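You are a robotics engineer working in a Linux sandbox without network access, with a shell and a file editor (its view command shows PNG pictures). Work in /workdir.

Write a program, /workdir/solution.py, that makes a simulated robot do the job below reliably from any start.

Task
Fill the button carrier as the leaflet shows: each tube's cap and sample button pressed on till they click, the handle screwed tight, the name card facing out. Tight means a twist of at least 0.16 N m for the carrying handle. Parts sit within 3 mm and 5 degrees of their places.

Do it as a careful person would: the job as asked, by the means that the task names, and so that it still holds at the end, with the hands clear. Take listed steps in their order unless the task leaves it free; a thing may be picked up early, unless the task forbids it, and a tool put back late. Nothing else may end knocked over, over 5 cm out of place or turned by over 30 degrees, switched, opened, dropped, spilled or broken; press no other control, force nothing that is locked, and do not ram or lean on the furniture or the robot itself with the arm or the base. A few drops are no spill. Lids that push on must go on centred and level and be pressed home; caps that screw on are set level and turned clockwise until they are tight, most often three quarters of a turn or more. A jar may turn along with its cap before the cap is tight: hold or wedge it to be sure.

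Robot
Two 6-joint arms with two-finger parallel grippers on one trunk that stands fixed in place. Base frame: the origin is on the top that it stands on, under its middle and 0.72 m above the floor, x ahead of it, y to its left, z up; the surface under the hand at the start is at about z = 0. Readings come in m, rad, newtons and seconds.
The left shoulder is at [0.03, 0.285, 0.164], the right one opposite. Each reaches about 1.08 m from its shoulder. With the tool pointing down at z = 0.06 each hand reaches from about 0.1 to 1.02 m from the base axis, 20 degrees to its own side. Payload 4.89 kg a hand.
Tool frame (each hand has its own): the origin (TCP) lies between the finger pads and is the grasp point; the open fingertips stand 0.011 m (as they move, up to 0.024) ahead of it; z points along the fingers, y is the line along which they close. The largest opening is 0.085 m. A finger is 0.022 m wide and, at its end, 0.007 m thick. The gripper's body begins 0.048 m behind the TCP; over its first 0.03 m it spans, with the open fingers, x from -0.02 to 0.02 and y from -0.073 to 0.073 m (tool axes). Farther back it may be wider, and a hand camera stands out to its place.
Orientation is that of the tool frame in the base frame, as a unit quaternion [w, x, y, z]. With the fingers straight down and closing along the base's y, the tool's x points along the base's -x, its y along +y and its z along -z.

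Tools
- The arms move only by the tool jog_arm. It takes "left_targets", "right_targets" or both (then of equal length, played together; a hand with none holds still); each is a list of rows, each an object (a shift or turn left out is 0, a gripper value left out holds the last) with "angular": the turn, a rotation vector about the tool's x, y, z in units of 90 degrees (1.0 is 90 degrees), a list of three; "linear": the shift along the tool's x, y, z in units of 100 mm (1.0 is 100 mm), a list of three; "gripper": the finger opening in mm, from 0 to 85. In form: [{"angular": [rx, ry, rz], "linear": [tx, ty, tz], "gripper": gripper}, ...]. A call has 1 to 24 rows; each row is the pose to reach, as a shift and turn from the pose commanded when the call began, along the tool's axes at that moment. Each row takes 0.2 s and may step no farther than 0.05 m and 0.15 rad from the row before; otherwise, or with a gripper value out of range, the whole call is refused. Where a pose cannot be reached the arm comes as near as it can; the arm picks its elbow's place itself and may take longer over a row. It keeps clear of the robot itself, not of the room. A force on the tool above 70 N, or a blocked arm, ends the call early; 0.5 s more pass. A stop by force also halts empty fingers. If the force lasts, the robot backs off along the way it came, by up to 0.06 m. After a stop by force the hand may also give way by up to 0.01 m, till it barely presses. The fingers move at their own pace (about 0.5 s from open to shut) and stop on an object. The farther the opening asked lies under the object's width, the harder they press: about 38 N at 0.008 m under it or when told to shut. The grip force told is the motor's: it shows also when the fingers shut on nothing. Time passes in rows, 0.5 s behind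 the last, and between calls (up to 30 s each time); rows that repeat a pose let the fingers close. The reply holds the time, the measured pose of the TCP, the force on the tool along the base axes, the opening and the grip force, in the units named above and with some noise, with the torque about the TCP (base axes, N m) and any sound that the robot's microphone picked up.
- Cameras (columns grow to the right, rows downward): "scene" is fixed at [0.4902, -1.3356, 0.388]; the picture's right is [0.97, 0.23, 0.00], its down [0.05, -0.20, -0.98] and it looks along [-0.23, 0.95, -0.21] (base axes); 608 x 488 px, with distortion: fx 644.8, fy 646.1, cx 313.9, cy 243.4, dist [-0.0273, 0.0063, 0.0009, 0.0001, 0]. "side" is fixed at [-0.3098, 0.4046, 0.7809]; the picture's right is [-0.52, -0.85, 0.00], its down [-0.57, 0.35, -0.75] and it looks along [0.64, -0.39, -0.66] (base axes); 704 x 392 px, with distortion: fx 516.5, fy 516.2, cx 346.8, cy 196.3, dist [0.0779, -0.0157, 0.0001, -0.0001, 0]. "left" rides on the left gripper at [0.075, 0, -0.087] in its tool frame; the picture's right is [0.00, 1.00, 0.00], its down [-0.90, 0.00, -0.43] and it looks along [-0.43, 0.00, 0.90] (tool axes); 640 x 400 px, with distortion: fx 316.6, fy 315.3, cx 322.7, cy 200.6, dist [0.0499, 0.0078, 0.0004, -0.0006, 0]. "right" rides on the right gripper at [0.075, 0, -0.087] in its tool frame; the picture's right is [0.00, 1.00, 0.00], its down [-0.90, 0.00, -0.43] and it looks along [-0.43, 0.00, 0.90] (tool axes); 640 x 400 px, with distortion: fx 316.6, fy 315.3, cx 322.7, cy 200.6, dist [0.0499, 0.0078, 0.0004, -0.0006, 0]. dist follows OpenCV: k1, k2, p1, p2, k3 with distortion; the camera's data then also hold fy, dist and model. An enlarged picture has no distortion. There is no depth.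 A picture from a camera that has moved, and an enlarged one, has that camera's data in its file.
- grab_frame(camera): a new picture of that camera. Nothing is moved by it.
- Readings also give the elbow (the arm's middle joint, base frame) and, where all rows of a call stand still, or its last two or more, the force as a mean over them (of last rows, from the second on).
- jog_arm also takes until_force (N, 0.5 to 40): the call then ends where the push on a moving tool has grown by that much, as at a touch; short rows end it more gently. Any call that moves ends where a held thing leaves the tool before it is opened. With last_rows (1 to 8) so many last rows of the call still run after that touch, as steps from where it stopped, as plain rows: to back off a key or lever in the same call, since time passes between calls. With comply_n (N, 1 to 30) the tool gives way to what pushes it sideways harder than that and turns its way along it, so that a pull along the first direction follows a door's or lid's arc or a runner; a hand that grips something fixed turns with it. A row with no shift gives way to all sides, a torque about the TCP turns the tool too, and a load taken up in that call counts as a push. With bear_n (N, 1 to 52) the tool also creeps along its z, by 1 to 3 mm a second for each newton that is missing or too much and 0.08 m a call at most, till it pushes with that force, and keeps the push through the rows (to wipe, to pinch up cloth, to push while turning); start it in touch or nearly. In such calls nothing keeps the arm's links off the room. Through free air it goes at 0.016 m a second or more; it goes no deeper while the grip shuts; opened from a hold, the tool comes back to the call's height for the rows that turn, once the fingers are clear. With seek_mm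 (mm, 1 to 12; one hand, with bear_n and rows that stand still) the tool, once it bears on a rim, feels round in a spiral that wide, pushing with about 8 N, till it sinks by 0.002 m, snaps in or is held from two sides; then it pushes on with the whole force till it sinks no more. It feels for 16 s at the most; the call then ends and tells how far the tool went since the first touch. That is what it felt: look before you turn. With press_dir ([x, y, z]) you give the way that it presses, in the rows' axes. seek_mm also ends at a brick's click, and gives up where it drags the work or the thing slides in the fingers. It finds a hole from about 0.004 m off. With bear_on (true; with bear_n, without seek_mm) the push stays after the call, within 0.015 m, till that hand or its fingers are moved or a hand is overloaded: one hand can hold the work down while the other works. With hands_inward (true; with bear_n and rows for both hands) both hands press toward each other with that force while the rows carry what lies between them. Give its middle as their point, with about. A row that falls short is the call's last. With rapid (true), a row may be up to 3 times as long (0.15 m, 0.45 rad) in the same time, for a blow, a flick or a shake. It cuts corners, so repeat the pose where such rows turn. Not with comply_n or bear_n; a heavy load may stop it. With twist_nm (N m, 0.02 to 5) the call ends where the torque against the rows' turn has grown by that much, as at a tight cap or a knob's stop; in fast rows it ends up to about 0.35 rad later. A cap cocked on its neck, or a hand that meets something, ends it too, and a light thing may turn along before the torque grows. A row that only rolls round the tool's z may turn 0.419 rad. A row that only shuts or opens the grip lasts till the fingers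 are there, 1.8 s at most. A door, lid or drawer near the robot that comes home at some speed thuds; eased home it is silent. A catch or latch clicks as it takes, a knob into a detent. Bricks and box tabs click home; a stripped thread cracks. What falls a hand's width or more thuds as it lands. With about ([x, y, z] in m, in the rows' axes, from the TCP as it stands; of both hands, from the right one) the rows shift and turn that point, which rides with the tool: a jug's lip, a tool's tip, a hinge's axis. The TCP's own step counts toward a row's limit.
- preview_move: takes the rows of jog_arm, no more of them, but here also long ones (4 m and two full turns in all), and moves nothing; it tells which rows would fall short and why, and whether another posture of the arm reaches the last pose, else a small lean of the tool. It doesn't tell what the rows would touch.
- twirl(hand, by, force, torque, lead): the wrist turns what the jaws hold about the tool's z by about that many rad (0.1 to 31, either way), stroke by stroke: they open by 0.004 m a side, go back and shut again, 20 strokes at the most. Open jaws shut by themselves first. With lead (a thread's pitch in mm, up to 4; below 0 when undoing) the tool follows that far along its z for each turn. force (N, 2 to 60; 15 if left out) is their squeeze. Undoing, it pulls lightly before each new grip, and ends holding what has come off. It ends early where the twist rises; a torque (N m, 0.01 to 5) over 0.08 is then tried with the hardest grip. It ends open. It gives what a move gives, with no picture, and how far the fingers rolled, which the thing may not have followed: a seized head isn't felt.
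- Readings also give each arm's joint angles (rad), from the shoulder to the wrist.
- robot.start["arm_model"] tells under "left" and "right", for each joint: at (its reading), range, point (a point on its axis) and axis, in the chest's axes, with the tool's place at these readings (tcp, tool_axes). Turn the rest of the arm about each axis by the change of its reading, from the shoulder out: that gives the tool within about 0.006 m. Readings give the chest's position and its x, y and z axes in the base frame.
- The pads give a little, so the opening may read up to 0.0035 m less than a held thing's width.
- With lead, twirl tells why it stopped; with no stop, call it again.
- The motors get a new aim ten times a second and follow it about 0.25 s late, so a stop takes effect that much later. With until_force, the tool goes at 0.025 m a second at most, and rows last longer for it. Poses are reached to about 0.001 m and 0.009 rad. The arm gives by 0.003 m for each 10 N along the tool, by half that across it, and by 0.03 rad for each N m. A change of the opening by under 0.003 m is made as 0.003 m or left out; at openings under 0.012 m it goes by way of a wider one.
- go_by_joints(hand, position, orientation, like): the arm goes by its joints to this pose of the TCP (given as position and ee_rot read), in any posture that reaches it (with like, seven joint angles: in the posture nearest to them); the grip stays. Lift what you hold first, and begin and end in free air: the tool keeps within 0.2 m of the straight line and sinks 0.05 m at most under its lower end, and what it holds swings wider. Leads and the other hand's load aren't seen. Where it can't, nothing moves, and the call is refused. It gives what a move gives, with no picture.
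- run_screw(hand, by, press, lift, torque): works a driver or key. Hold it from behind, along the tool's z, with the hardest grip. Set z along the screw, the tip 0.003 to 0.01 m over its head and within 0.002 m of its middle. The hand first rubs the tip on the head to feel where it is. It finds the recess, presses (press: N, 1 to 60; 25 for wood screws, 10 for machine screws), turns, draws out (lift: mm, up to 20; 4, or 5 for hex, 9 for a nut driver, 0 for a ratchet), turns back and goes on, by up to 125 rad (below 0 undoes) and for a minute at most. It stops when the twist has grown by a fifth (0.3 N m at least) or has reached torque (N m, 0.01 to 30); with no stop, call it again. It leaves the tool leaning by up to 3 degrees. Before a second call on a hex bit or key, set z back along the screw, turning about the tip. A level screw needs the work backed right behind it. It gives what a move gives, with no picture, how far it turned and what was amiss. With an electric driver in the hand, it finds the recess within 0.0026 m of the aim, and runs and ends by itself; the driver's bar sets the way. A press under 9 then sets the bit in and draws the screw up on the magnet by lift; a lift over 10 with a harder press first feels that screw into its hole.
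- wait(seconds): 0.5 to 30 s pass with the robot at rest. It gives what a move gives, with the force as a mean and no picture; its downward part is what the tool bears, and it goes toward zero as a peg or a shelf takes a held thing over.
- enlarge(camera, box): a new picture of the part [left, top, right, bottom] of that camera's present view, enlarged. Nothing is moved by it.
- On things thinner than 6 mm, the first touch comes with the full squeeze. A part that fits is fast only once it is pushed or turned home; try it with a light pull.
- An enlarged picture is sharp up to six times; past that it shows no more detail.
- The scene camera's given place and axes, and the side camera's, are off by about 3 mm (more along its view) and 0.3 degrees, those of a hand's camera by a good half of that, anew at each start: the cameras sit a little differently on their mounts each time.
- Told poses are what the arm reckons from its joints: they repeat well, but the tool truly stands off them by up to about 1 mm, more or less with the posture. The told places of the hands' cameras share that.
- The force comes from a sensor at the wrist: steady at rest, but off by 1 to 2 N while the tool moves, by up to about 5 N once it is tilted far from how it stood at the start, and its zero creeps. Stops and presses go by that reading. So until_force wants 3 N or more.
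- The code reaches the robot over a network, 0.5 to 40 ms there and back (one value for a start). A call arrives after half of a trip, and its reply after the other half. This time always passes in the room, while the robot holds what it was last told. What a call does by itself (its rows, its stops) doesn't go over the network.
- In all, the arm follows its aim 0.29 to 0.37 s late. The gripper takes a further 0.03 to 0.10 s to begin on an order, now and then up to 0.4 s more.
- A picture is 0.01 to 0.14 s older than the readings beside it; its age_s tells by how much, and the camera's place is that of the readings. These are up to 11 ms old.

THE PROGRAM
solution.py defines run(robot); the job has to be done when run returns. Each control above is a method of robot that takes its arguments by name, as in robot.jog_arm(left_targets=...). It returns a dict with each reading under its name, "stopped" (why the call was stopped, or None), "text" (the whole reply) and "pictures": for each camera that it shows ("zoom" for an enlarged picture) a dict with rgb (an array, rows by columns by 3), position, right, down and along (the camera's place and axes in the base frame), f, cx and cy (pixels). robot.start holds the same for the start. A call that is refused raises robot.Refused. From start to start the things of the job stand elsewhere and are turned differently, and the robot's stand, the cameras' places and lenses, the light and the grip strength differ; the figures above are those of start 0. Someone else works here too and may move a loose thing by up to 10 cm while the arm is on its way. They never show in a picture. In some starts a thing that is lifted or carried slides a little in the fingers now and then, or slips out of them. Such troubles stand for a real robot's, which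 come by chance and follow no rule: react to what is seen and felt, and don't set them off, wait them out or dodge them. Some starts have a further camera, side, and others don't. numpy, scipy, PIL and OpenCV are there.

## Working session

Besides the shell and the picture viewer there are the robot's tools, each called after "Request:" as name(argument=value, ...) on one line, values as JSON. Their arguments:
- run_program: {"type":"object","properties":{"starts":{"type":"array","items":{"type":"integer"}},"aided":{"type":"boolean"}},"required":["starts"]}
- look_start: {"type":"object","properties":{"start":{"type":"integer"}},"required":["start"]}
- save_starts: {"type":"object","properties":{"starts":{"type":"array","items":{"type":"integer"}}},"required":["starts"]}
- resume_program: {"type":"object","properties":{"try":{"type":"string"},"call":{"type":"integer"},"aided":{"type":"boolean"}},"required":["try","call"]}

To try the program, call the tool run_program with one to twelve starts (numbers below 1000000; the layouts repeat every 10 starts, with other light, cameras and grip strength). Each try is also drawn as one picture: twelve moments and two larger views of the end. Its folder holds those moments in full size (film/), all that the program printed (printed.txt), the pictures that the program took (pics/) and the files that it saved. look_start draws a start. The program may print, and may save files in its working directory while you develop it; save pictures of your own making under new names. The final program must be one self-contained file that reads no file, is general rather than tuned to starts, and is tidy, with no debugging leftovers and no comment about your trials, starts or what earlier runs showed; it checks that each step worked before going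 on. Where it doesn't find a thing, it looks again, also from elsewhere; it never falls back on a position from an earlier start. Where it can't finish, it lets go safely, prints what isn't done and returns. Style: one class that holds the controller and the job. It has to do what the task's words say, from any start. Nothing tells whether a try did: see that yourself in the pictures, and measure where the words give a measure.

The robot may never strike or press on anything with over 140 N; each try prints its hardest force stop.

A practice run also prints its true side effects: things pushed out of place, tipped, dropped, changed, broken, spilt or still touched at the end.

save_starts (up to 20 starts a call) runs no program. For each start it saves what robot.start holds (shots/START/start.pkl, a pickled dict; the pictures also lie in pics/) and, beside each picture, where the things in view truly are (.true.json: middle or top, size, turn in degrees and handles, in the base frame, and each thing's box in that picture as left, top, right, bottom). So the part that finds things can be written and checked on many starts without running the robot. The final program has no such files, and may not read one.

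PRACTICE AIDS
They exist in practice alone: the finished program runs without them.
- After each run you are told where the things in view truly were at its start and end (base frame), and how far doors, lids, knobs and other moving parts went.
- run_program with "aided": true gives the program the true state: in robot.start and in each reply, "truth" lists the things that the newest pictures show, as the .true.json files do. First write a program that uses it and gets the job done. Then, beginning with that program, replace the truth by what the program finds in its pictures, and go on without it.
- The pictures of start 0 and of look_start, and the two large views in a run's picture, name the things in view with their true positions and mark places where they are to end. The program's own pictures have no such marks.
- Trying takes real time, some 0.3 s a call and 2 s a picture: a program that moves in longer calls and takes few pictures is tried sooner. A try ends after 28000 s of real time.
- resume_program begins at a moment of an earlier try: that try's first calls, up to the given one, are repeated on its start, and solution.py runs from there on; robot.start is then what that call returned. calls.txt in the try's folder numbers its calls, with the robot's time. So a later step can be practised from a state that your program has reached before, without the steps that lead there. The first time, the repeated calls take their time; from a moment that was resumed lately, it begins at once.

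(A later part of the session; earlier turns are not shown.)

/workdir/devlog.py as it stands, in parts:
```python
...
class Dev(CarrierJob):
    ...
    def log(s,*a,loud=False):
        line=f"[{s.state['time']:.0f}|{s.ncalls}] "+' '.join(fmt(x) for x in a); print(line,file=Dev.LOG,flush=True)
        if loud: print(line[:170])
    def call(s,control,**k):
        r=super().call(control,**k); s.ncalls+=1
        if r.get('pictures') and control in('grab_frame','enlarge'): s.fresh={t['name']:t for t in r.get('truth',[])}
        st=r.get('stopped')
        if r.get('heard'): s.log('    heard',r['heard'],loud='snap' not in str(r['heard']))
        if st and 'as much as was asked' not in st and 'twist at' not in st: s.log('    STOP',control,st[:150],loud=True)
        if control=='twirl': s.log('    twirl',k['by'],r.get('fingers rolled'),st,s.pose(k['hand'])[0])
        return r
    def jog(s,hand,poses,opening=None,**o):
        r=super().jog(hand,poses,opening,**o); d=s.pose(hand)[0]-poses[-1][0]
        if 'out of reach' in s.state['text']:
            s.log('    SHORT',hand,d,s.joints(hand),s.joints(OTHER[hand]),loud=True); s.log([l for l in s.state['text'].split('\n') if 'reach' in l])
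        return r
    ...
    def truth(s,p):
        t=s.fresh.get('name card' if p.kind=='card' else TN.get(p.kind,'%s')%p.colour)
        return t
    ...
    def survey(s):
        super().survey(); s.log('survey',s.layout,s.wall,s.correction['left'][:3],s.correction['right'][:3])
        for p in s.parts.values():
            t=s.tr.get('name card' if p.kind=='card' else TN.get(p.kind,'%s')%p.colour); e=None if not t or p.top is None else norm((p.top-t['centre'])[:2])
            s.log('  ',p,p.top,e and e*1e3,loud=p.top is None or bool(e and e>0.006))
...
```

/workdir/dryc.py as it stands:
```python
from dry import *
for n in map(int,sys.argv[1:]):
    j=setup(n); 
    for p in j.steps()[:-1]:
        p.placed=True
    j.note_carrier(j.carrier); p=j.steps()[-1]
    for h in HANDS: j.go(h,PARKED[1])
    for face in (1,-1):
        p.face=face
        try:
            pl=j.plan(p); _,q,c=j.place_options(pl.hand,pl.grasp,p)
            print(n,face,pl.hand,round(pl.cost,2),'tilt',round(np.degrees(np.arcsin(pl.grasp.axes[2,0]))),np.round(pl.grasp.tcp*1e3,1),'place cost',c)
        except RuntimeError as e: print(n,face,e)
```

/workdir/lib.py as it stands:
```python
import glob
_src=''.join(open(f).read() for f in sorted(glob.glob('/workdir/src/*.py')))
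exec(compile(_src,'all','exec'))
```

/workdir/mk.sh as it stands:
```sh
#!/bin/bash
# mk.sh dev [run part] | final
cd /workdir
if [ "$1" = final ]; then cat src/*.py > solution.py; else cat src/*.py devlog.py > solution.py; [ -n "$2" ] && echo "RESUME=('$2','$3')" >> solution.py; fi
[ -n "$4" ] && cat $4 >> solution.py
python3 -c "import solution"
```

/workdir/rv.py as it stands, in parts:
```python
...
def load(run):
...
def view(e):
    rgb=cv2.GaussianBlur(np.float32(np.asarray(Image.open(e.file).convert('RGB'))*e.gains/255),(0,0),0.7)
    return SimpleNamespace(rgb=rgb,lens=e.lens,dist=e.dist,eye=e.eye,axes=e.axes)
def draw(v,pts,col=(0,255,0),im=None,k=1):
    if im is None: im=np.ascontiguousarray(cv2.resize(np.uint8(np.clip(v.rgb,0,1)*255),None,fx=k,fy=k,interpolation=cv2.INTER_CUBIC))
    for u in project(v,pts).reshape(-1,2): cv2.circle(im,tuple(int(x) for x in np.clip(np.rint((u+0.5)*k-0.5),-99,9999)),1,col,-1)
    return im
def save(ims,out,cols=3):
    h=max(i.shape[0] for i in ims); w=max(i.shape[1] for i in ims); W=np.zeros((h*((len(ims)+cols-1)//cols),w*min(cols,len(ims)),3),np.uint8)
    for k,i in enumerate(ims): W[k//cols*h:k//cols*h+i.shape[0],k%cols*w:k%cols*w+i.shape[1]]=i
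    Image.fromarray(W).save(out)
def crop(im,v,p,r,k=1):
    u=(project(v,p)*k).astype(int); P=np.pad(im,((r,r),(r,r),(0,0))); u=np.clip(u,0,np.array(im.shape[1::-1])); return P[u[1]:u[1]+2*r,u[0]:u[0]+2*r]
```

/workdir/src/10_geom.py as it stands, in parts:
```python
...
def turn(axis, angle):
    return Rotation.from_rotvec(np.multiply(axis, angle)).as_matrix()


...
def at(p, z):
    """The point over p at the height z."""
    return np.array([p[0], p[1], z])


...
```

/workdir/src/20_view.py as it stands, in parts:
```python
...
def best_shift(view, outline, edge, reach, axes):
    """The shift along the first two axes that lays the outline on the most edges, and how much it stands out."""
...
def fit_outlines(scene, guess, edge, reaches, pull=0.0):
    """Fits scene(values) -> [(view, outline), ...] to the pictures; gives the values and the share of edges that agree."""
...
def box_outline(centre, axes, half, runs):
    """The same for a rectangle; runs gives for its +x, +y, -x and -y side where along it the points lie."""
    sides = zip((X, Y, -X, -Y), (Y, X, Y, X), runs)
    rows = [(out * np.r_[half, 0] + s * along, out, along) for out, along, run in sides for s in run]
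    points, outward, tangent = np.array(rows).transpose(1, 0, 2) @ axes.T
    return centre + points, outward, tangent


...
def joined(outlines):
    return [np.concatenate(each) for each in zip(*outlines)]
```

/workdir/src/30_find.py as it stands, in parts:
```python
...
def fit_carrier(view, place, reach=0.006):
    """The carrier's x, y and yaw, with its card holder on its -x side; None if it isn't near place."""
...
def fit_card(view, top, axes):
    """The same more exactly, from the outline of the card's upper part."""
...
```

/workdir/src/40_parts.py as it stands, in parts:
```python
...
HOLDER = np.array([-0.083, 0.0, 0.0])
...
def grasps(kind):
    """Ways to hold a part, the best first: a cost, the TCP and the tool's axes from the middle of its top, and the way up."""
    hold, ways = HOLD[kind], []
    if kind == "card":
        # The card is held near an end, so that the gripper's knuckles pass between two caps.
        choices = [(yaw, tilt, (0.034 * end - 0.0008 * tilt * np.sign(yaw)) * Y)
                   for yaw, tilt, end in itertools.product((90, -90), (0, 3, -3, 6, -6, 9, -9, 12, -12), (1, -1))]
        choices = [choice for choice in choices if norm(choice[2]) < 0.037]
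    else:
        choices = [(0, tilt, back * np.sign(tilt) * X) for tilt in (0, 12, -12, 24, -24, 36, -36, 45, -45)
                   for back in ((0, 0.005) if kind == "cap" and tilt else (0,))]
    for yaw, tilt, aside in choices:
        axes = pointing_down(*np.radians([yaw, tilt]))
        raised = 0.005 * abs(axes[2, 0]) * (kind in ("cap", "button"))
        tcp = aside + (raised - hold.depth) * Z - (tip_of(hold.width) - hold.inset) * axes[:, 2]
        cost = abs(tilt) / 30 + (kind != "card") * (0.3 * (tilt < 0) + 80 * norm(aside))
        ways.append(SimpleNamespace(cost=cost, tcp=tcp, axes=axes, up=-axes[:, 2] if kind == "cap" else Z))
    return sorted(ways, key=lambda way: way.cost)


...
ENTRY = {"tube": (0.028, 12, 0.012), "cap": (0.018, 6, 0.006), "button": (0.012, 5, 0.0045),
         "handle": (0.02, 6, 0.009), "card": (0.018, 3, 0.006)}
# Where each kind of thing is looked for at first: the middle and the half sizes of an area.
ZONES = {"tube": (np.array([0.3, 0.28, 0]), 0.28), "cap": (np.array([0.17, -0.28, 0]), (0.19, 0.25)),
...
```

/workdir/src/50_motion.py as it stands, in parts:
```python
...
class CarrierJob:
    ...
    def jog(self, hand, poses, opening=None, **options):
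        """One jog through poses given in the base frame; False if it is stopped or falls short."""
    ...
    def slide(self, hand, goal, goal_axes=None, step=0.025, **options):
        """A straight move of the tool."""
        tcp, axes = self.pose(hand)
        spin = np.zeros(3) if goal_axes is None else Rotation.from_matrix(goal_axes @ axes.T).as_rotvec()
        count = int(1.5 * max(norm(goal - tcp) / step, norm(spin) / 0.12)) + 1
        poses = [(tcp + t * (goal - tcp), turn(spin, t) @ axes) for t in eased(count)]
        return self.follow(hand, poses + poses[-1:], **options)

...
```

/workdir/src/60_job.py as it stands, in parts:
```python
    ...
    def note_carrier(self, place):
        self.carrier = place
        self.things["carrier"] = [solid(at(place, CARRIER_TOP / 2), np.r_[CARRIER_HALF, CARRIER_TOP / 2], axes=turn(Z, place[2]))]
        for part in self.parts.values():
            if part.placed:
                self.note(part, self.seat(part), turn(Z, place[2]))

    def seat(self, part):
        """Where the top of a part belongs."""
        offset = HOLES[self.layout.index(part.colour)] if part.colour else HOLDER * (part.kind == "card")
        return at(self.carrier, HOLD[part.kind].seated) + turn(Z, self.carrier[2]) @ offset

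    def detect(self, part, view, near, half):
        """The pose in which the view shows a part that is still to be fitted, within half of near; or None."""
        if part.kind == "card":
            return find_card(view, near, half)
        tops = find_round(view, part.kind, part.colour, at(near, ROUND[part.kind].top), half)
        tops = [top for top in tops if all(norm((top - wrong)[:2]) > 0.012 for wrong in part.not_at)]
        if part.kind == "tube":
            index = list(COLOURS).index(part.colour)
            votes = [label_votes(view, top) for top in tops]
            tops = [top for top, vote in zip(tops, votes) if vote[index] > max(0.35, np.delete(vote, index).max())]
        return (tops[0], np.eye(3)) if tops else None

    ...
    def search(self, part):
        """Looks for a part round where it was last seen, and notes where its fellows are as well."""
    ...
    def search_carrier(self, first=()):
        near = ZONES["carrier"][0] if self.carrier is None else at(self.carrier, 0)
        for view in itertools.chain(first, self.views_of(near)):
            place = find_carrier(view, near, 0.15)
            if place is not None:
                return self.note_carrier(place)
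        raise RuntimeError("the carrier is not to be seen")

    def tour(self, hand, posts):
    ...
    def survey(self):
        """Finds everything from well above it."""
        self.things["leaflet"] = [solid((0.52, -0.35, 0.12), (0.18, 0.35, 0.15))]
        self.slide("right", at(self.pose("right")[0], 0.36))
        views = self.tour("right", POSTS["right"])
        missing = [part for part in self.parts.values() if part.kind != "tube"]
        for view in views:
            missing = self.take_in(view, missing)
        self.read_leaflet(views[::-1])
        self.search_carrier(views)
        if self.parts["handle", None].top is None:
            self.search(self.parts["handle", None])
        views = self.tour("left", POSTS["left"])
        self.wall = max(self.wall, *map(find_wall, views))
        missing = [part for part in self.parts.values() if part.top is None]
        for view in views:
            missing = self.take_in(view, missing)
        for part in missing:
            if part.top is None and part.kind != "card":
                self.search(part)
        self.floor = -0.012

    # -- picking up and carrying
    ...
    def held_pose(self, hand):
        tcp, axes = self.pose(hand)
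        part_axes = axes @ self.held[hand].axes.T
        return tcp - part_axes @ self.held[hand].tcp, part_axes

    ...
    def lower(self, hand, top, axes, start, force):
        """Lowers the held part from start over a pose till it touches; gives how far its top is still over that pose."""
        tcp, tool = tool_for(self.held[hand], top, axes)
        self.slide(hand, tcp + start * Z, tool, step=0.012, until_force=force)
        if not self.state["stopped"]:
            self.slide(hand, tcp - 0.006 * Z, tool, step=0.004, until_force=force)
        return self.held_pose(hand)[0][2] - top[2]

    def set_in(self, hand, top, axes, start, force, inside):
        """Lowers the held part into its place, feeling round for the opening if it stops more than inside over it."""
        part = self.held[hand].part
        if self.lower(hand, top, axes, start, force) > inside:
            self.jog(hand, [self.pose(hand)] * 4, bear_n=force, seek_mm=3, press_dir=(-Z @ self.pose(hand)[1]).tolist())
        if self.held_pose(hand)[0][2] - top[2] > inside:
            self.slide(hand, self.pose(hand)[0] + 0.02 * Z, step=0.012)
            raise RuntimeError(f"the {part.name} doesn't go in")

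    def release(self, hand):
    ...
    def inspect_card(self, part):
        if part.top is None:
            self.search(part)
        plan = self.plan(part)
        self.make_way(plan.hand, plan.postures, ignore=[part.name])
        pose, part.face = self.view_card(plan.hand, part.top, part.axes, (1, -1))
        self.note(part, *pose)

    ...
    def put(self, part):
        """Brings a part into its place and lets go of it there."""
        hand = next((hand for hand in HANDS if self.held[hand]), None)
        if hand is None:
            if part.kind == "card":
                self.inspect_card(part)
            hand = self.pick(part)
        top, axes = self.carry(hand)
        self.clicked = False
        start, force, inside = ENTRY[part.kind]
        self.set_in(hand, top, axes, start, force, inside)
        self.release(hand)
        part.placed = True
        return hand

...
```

```bash
cd /workdir && python3 - <<'E'
def sub(p,a,b,cnt=1):
    s=open(p).read(); assert a in s,(p,a); open(p,'w').write(s.replace(a,b) if cnt==0 else s.replace(a,b,cnt))
J='src/60_job.py'; M='src/50_motion.py'; P='src/40_parts.py'; V='src/20_view.py'
sub(P,'norm(choice[2]) < 0.037','norm(choice[2]) < 0.04')
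sub(J,'''    def set_in(self, hand, top, axes, start, force, inside):
        """Lowers the held part into its place, feeling round for the opening if it stops more than inside over it."""
        part = self.held[hand].part
        if self.lower(hand, top, axes, start, force) > inside:
            self.jog(hand, [self.pose(hand)] * 4, bear_n=force, seek_mm=3, press_dir=(-Z @ self.pose(hand)[1]).tolist())
        if self.held_pose(hand)[0][2] - top[2] > inside:
            self.slide(hand, self.pose(hand)[0] + 0.02 * Z, step=0.012)
            raise RuntimeError(f"the {part.name} doesn't go in")
''','''    def set_in(self, hand, top, axes):
        """Lowers the held part into its place; where it stops short, it is lifted and tried a little to the side."""
        part = self.held[hand].part
        start, force, inside = ENTRY[part.kind]
        for aside in TRIES:
            over = self.lower(hand, top + turn(Z, self.carrier[2]) @ aside, axes, start, force)
            if over < inside:
                return
            start = over + 0.004
            self.slide(hand, self.pose(hand)[0] + 0.004 * Z)
        self.slide(hand, self.pose(hand)[0] + 0.02 * Z, step=0.012)
        raise RuntimeError(f"the {part.name} doesn't go in")
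''')
sub(J,'''        start, force, inside = ENTRY[part.kind]
        self.set_in(hand, top, axes, start, force, inside)
        self.release''','''        self.set_in(hand, top, axes)
        self.release''')
sub(P,'''# Where each kind of thing is looked for''','''TRIES = np.array([(0, 0, 0), (0, 1, 0), (0, -1, 0), (1, 0, 0), (-1, 0, 0), (1, 1, 0), (-1, -1, 0), (1, -1, 0), (-1, 1, 0)]) * [0.002, 0.0016, 0]
# Where each kind of thing is looked for''')
sub(J,'''        if part.kind == "card":
            return fit_card(view, part.top, part.axes)
''','''        if part.kind == "card":
            # From here the card shows only edge on, so its earlier measure stands unless it has moved.
            pose = fit_card(view, part.top, part.axes)
            return (part.top, part.axes) if pose and norm(pose[0] - part.top) < 0.004 else pose
''')
sub(J,'''        if part.top is None:
            self.search(part)
        plan = self.plan(part)
        self.make_way''','''        self.search(part)
        plan = self.plan(part)
        self.make_way''')
E
python3 dryc.py 3 4 8
cat > t27.py <<'E'
from rv import *
def holder_outline(place):
    axes=turn(Z,place[2])
    return box_outline(at(place,0.02)+axes@HOLDER,axes,np.array([0.005,0.0457]),([],np.linspace(-0.0035,0.0035,12),np.linspace(-0.042,0.042,24),np.linspace(-0.0035,0.0035,12)))
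ims=[]
for r in ['021_start30','020_start30','022_start31','022_start34']:
    try: S=load(r)
    except Exception as ex: print(r,ex); continue
    fin=[e for e in S if e.now=='card'][-1:]
    for e in S:
        if e.now=='card' and e.why=='sight_seat':
            v=view(e); pl=fit_carrier(v,e.carrier); print(r,'before',(at(e.carrier,0)+turn(Z,e.carrier[2])@HOLDER)*1e3,'rim',(at(pl,0)+turn(Z,pl[2])@HOLDER)*1e3,np.degrees([e.carrier[2],pl[2]]),fin[0].truth.get('name card',{}).get('centre'))
            f,share=fit_outlines(lambda d:[(v,holder_outline(pl+at(d,0)))],np.zeros(2),colour_edge,(0.003,0.0015,0.0012)); p2=pl+at(f,0)
            print('   holder',(at(p2,0)+turn(Z,p2[2])@HOLDER)*1e3,share)
            im=draw(v,holder_outline(p2)[0],k=3); ims.append(crop(im,v,at(p2,0.02)+HOLDER,260,3))
save(ims,'v/a.png',3)
E
python3 t27.py
```

```text
3 1 right 1.91 tilt -6 [ -0.  -31.1  11. ] place cost [0.7]
3 -1 right 1.93 tilt 0 [ -0.  -34.   11.1] place cost [0.7]
4 1 right 1.25 tilt 0 [ -0.  -34.   11.1] place cost [0.7]
4 -1 right 2.11 tilt -6 [-0.  36.9 11. ] place cost [0.7]
8 1 right 1.28 tilt 0 [ -0.  -34.   11.1] place cost [0.7]
8 -1 right 1.31 tilt 0 [ 0.  34.  11.1] place cost [0.7]
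020_start30 before [126.7 -24.4   0. ] rim [125.6 -25.7   0. ] [-0.2  0. ] [0.126, -0.023, 0.075]
   holder [128.5 -25.1   0. ] 0.4375
022_start31 before [125.4 -23.9   0. ] rim [124.2 -26.2   0. ] [-0.3 -0. ] [0.127, -0.026, 0.034]
   holder [127.  -25.9   0. ] 0.3958333333333333
022_start34 before [76.5 74.3  0. ] rim [75.4 76.7  0. ] [ 0.  -0.9] [0.075, 0.075, 0.034]
   holder [78.2 76.8  0. ] 0.375
```

View /workdir/v/a.png

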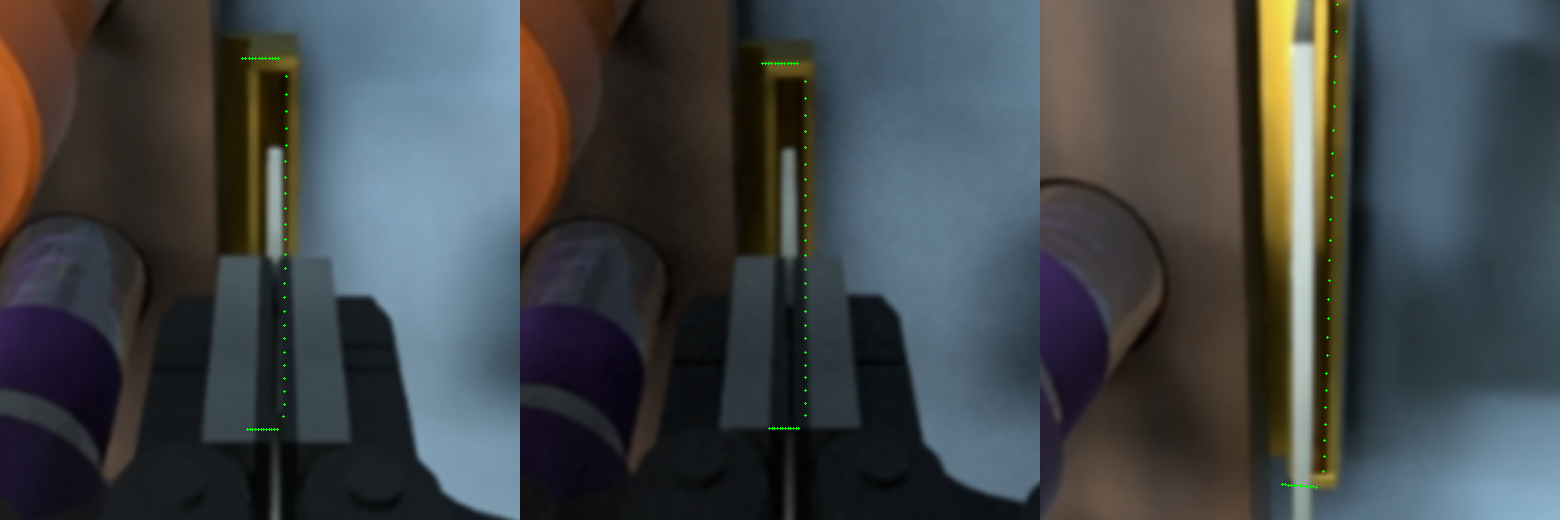

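```bash
cd /workdir && cat > t27.py <<'E'
from rv import *
def holder_outline(place):
    axes=turn(Z,place[2]); long,short=np.linspace(-0.04,0.04,30),np.linspace(-0.002,0.002,10)
    return joined([box_outline(at(place,0.02)+axes@HOLDER,axes,np.array(half),(long,short,long,short)) for half in ((0.005,0.0457),(0.00275,0.0432))])
ims=[]
for r in ['020_start30','022_start31','022_start34']:
    S=load(r)
    for e in S:
        if e.now=='card' and e.why=='sight_seat':
            v=view(e); pl=e.carrier
            sh,cl=best_shift(v,holder_outline(pl),colour_edge,0.004,np.eye(3)); p2=pl+sh
            print(r,'before',(at(e.carrier,0)+turn(Z,e.carrier[2])@HOLDER)*1e3,'shift',(at(p2,0)+turn(Z,p2[2])@HOLDER)*1e3,cl)
            im=draw(v,holder_outline(p2)[0],k=3); ims.append(crop(im,v,at(p2,0.02)+HOLDER,260,3))
save(ims,'v/a.png',3)
E
python3 t27.py
```

```text
020_start30 before [126.7 -24.4   0. ] shift [126.3 -25.    0. ] 1.914888
022_start31 before [125.4 -23.9   0. ] shift [125.2 -25.7   0. ] 1.5242476
022_start34 before [76.5 74.3  0. ] shift [78.1 75.9  0. ] 1.4335251
```

View /workdir/v/a.png

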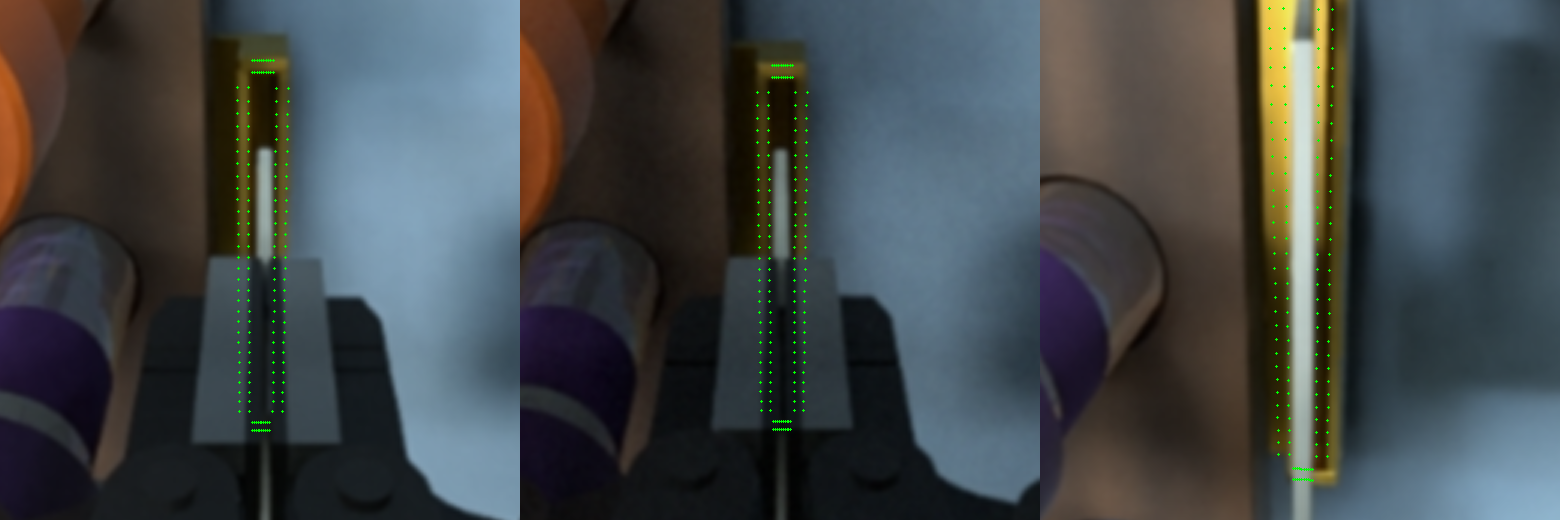

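```bash
cd /workdir && grep -h -A9 "FIT handle" runs/022_start3[14]/log.txt runs/02[01]_start30/log.txt | cut -c1-200 | grep -v fingers; python3 - <<'E'
def sub(p,a,b,cnt=1):
    s=open(p).read(); assert a in s,(p,a); open(p,'w').write(s.replace(a,b) if cnt==0 else s.replace(a,b,cnt))
J='src/60_job.py'
sub(J,'''        self.note_carrier(place)
        return self.seat(part)
''','''        if part.kind == "card" and norm((place - self.carrier) * [1, 1, 0.1]) < 0.004:
            # Little of the carrier shows from here, so the earlier measure keeps half its weight.
            place = (place + self.carrier) / 2
        self.note_carrier(place)
        return self.seat(part)
''')
E
./mk.sh dev
```

```text
[604|365] FIT handle
[604|365]   plan right cost 0.4242 tilt 0 (0.0 0.0 -0.6) 0.1
[622|371]   spot (-2.2 -0.5 0.0) [0.6167 3.638] no truth
[636|377]   hold 0.0317 23.2 moved (-1.2 0.5 0.0) dr -0.08697 [0.6333 2.8] no truth
[636|378]   seat (208.4 -24.4 170.0) (-2.1 1.3 0.0) [0.3246 1.64]
[641|380]   lower 4.798 (1.3 0.9 4.8) (2.60 1.40 -1.80) True
[645|384]   seated (0.7 0.1 5.0) [0.6 3.408] no truth
--
[619|363] FIT handle
[619|363]   plan left cost 0.7212 tilt 12 (2.2 0.0 -0.8) 0.3
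[630|367]   spot (-1.7 -0.9 0.0) [0.9333 4.102] no truth
[645|373]   hold 0.0315 19.1 moved (0.1 -0.4 0.0) dr -0.1124 [0.6833 3.107] no truth
[645|374]   seat (159.5 74.3 170.0) (-0.5 -0.4 0.0) [0.3509 1.791]
[649|376]   lower 4.706 (1.0 -0.5 4.7) (-0.20 -0.10 1.40) True
[654|380]   seated (1.3 -0.8 5.0) [0.6167 3.027] no truth
--
[677|388] FIT handle
[677|388]   plan right cost 0.4446 tilt 0 (0.0 0.0 -0.6) 0.1
[696|394]   spot (-1.0 1.6 0.0) [0.6167 3.66] no truth
[709|400]   hold 0.0316 31.2 moved (-0.8 0.3 -0.0) dr -0.2993 [0.6167 3.118] no truth
[709|401]   seat (209.7 -24.8 170.0) (-0.4 1.0 0.0) [0.3187 1.742]
[714|403]   lower 5.606 (1.0 0.8 5.6) (2.80 0.90 0.70) True
[718|407]   seated (0.5 0.6 5.0) [0.5833 3.518] no truth
```

```bash
cd /workdir && python3 - <<'E'
p='devlog.py'; s=open(p).read()
s=s.replace("""s.fresh={t['name']:t for t in r.get('truth',[])}
""","""
            s.fresh={t['name']:t for t in r.get('truth',[])}
            cur=getattr(s,'now','') or ''; cur={'card':'name card'}.get(cur,cur.replace(' tube',' button tube').replace('button','sample button') if cur.endswith('button') else cur.replace(' tube',' button tube'))
            for n,t in s.fresh.items():
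                o=s.tr.get(n)
                if o and n!=cur and not getattr(s,'was',None)==n and (norm(np.subtract(o['centre'],t['centre']))>0.003 or abs(o.get('tilt',0)-t.get('tilt',0))>4):
                    s.log('    MOVED',n,np.array(o['centre']),np.array(t['centre']),t.get('tilt'),loud=True)
                s.tr[n]=t
            if cur not in s.fresh: s.tr.pop(cur,None)
""")
s=s.replace("super().survey(); s.log('survey'","tr=dict(s.tr); super().survey(); s.log('survey'")
open(p,'w').write(s)
E
./mk.sh dev; grep -n "s.fresh={" -B3 -A3 devlog.py
```

```text
23-    def call(s,control,**k):
24-        r=super().call(control,**k); s.ncalls+=1
25-        if r.get('pictures') and control in('grab_frame','enlarge'): 
26:            s.fresh={t['name']:t for t in r.get('truth',[])}
27-            cur=getattr(s,'now','') or ''; cur={'card':'name card'}.get(cur,cur.replace(' tube',' button tube').replace('button','sample button') if cur.endswith('button') else cur.replace(' tube',' button tube'))
28-            for n,t in s.fresh.items():
29-                o=s.tr.get(n)
```

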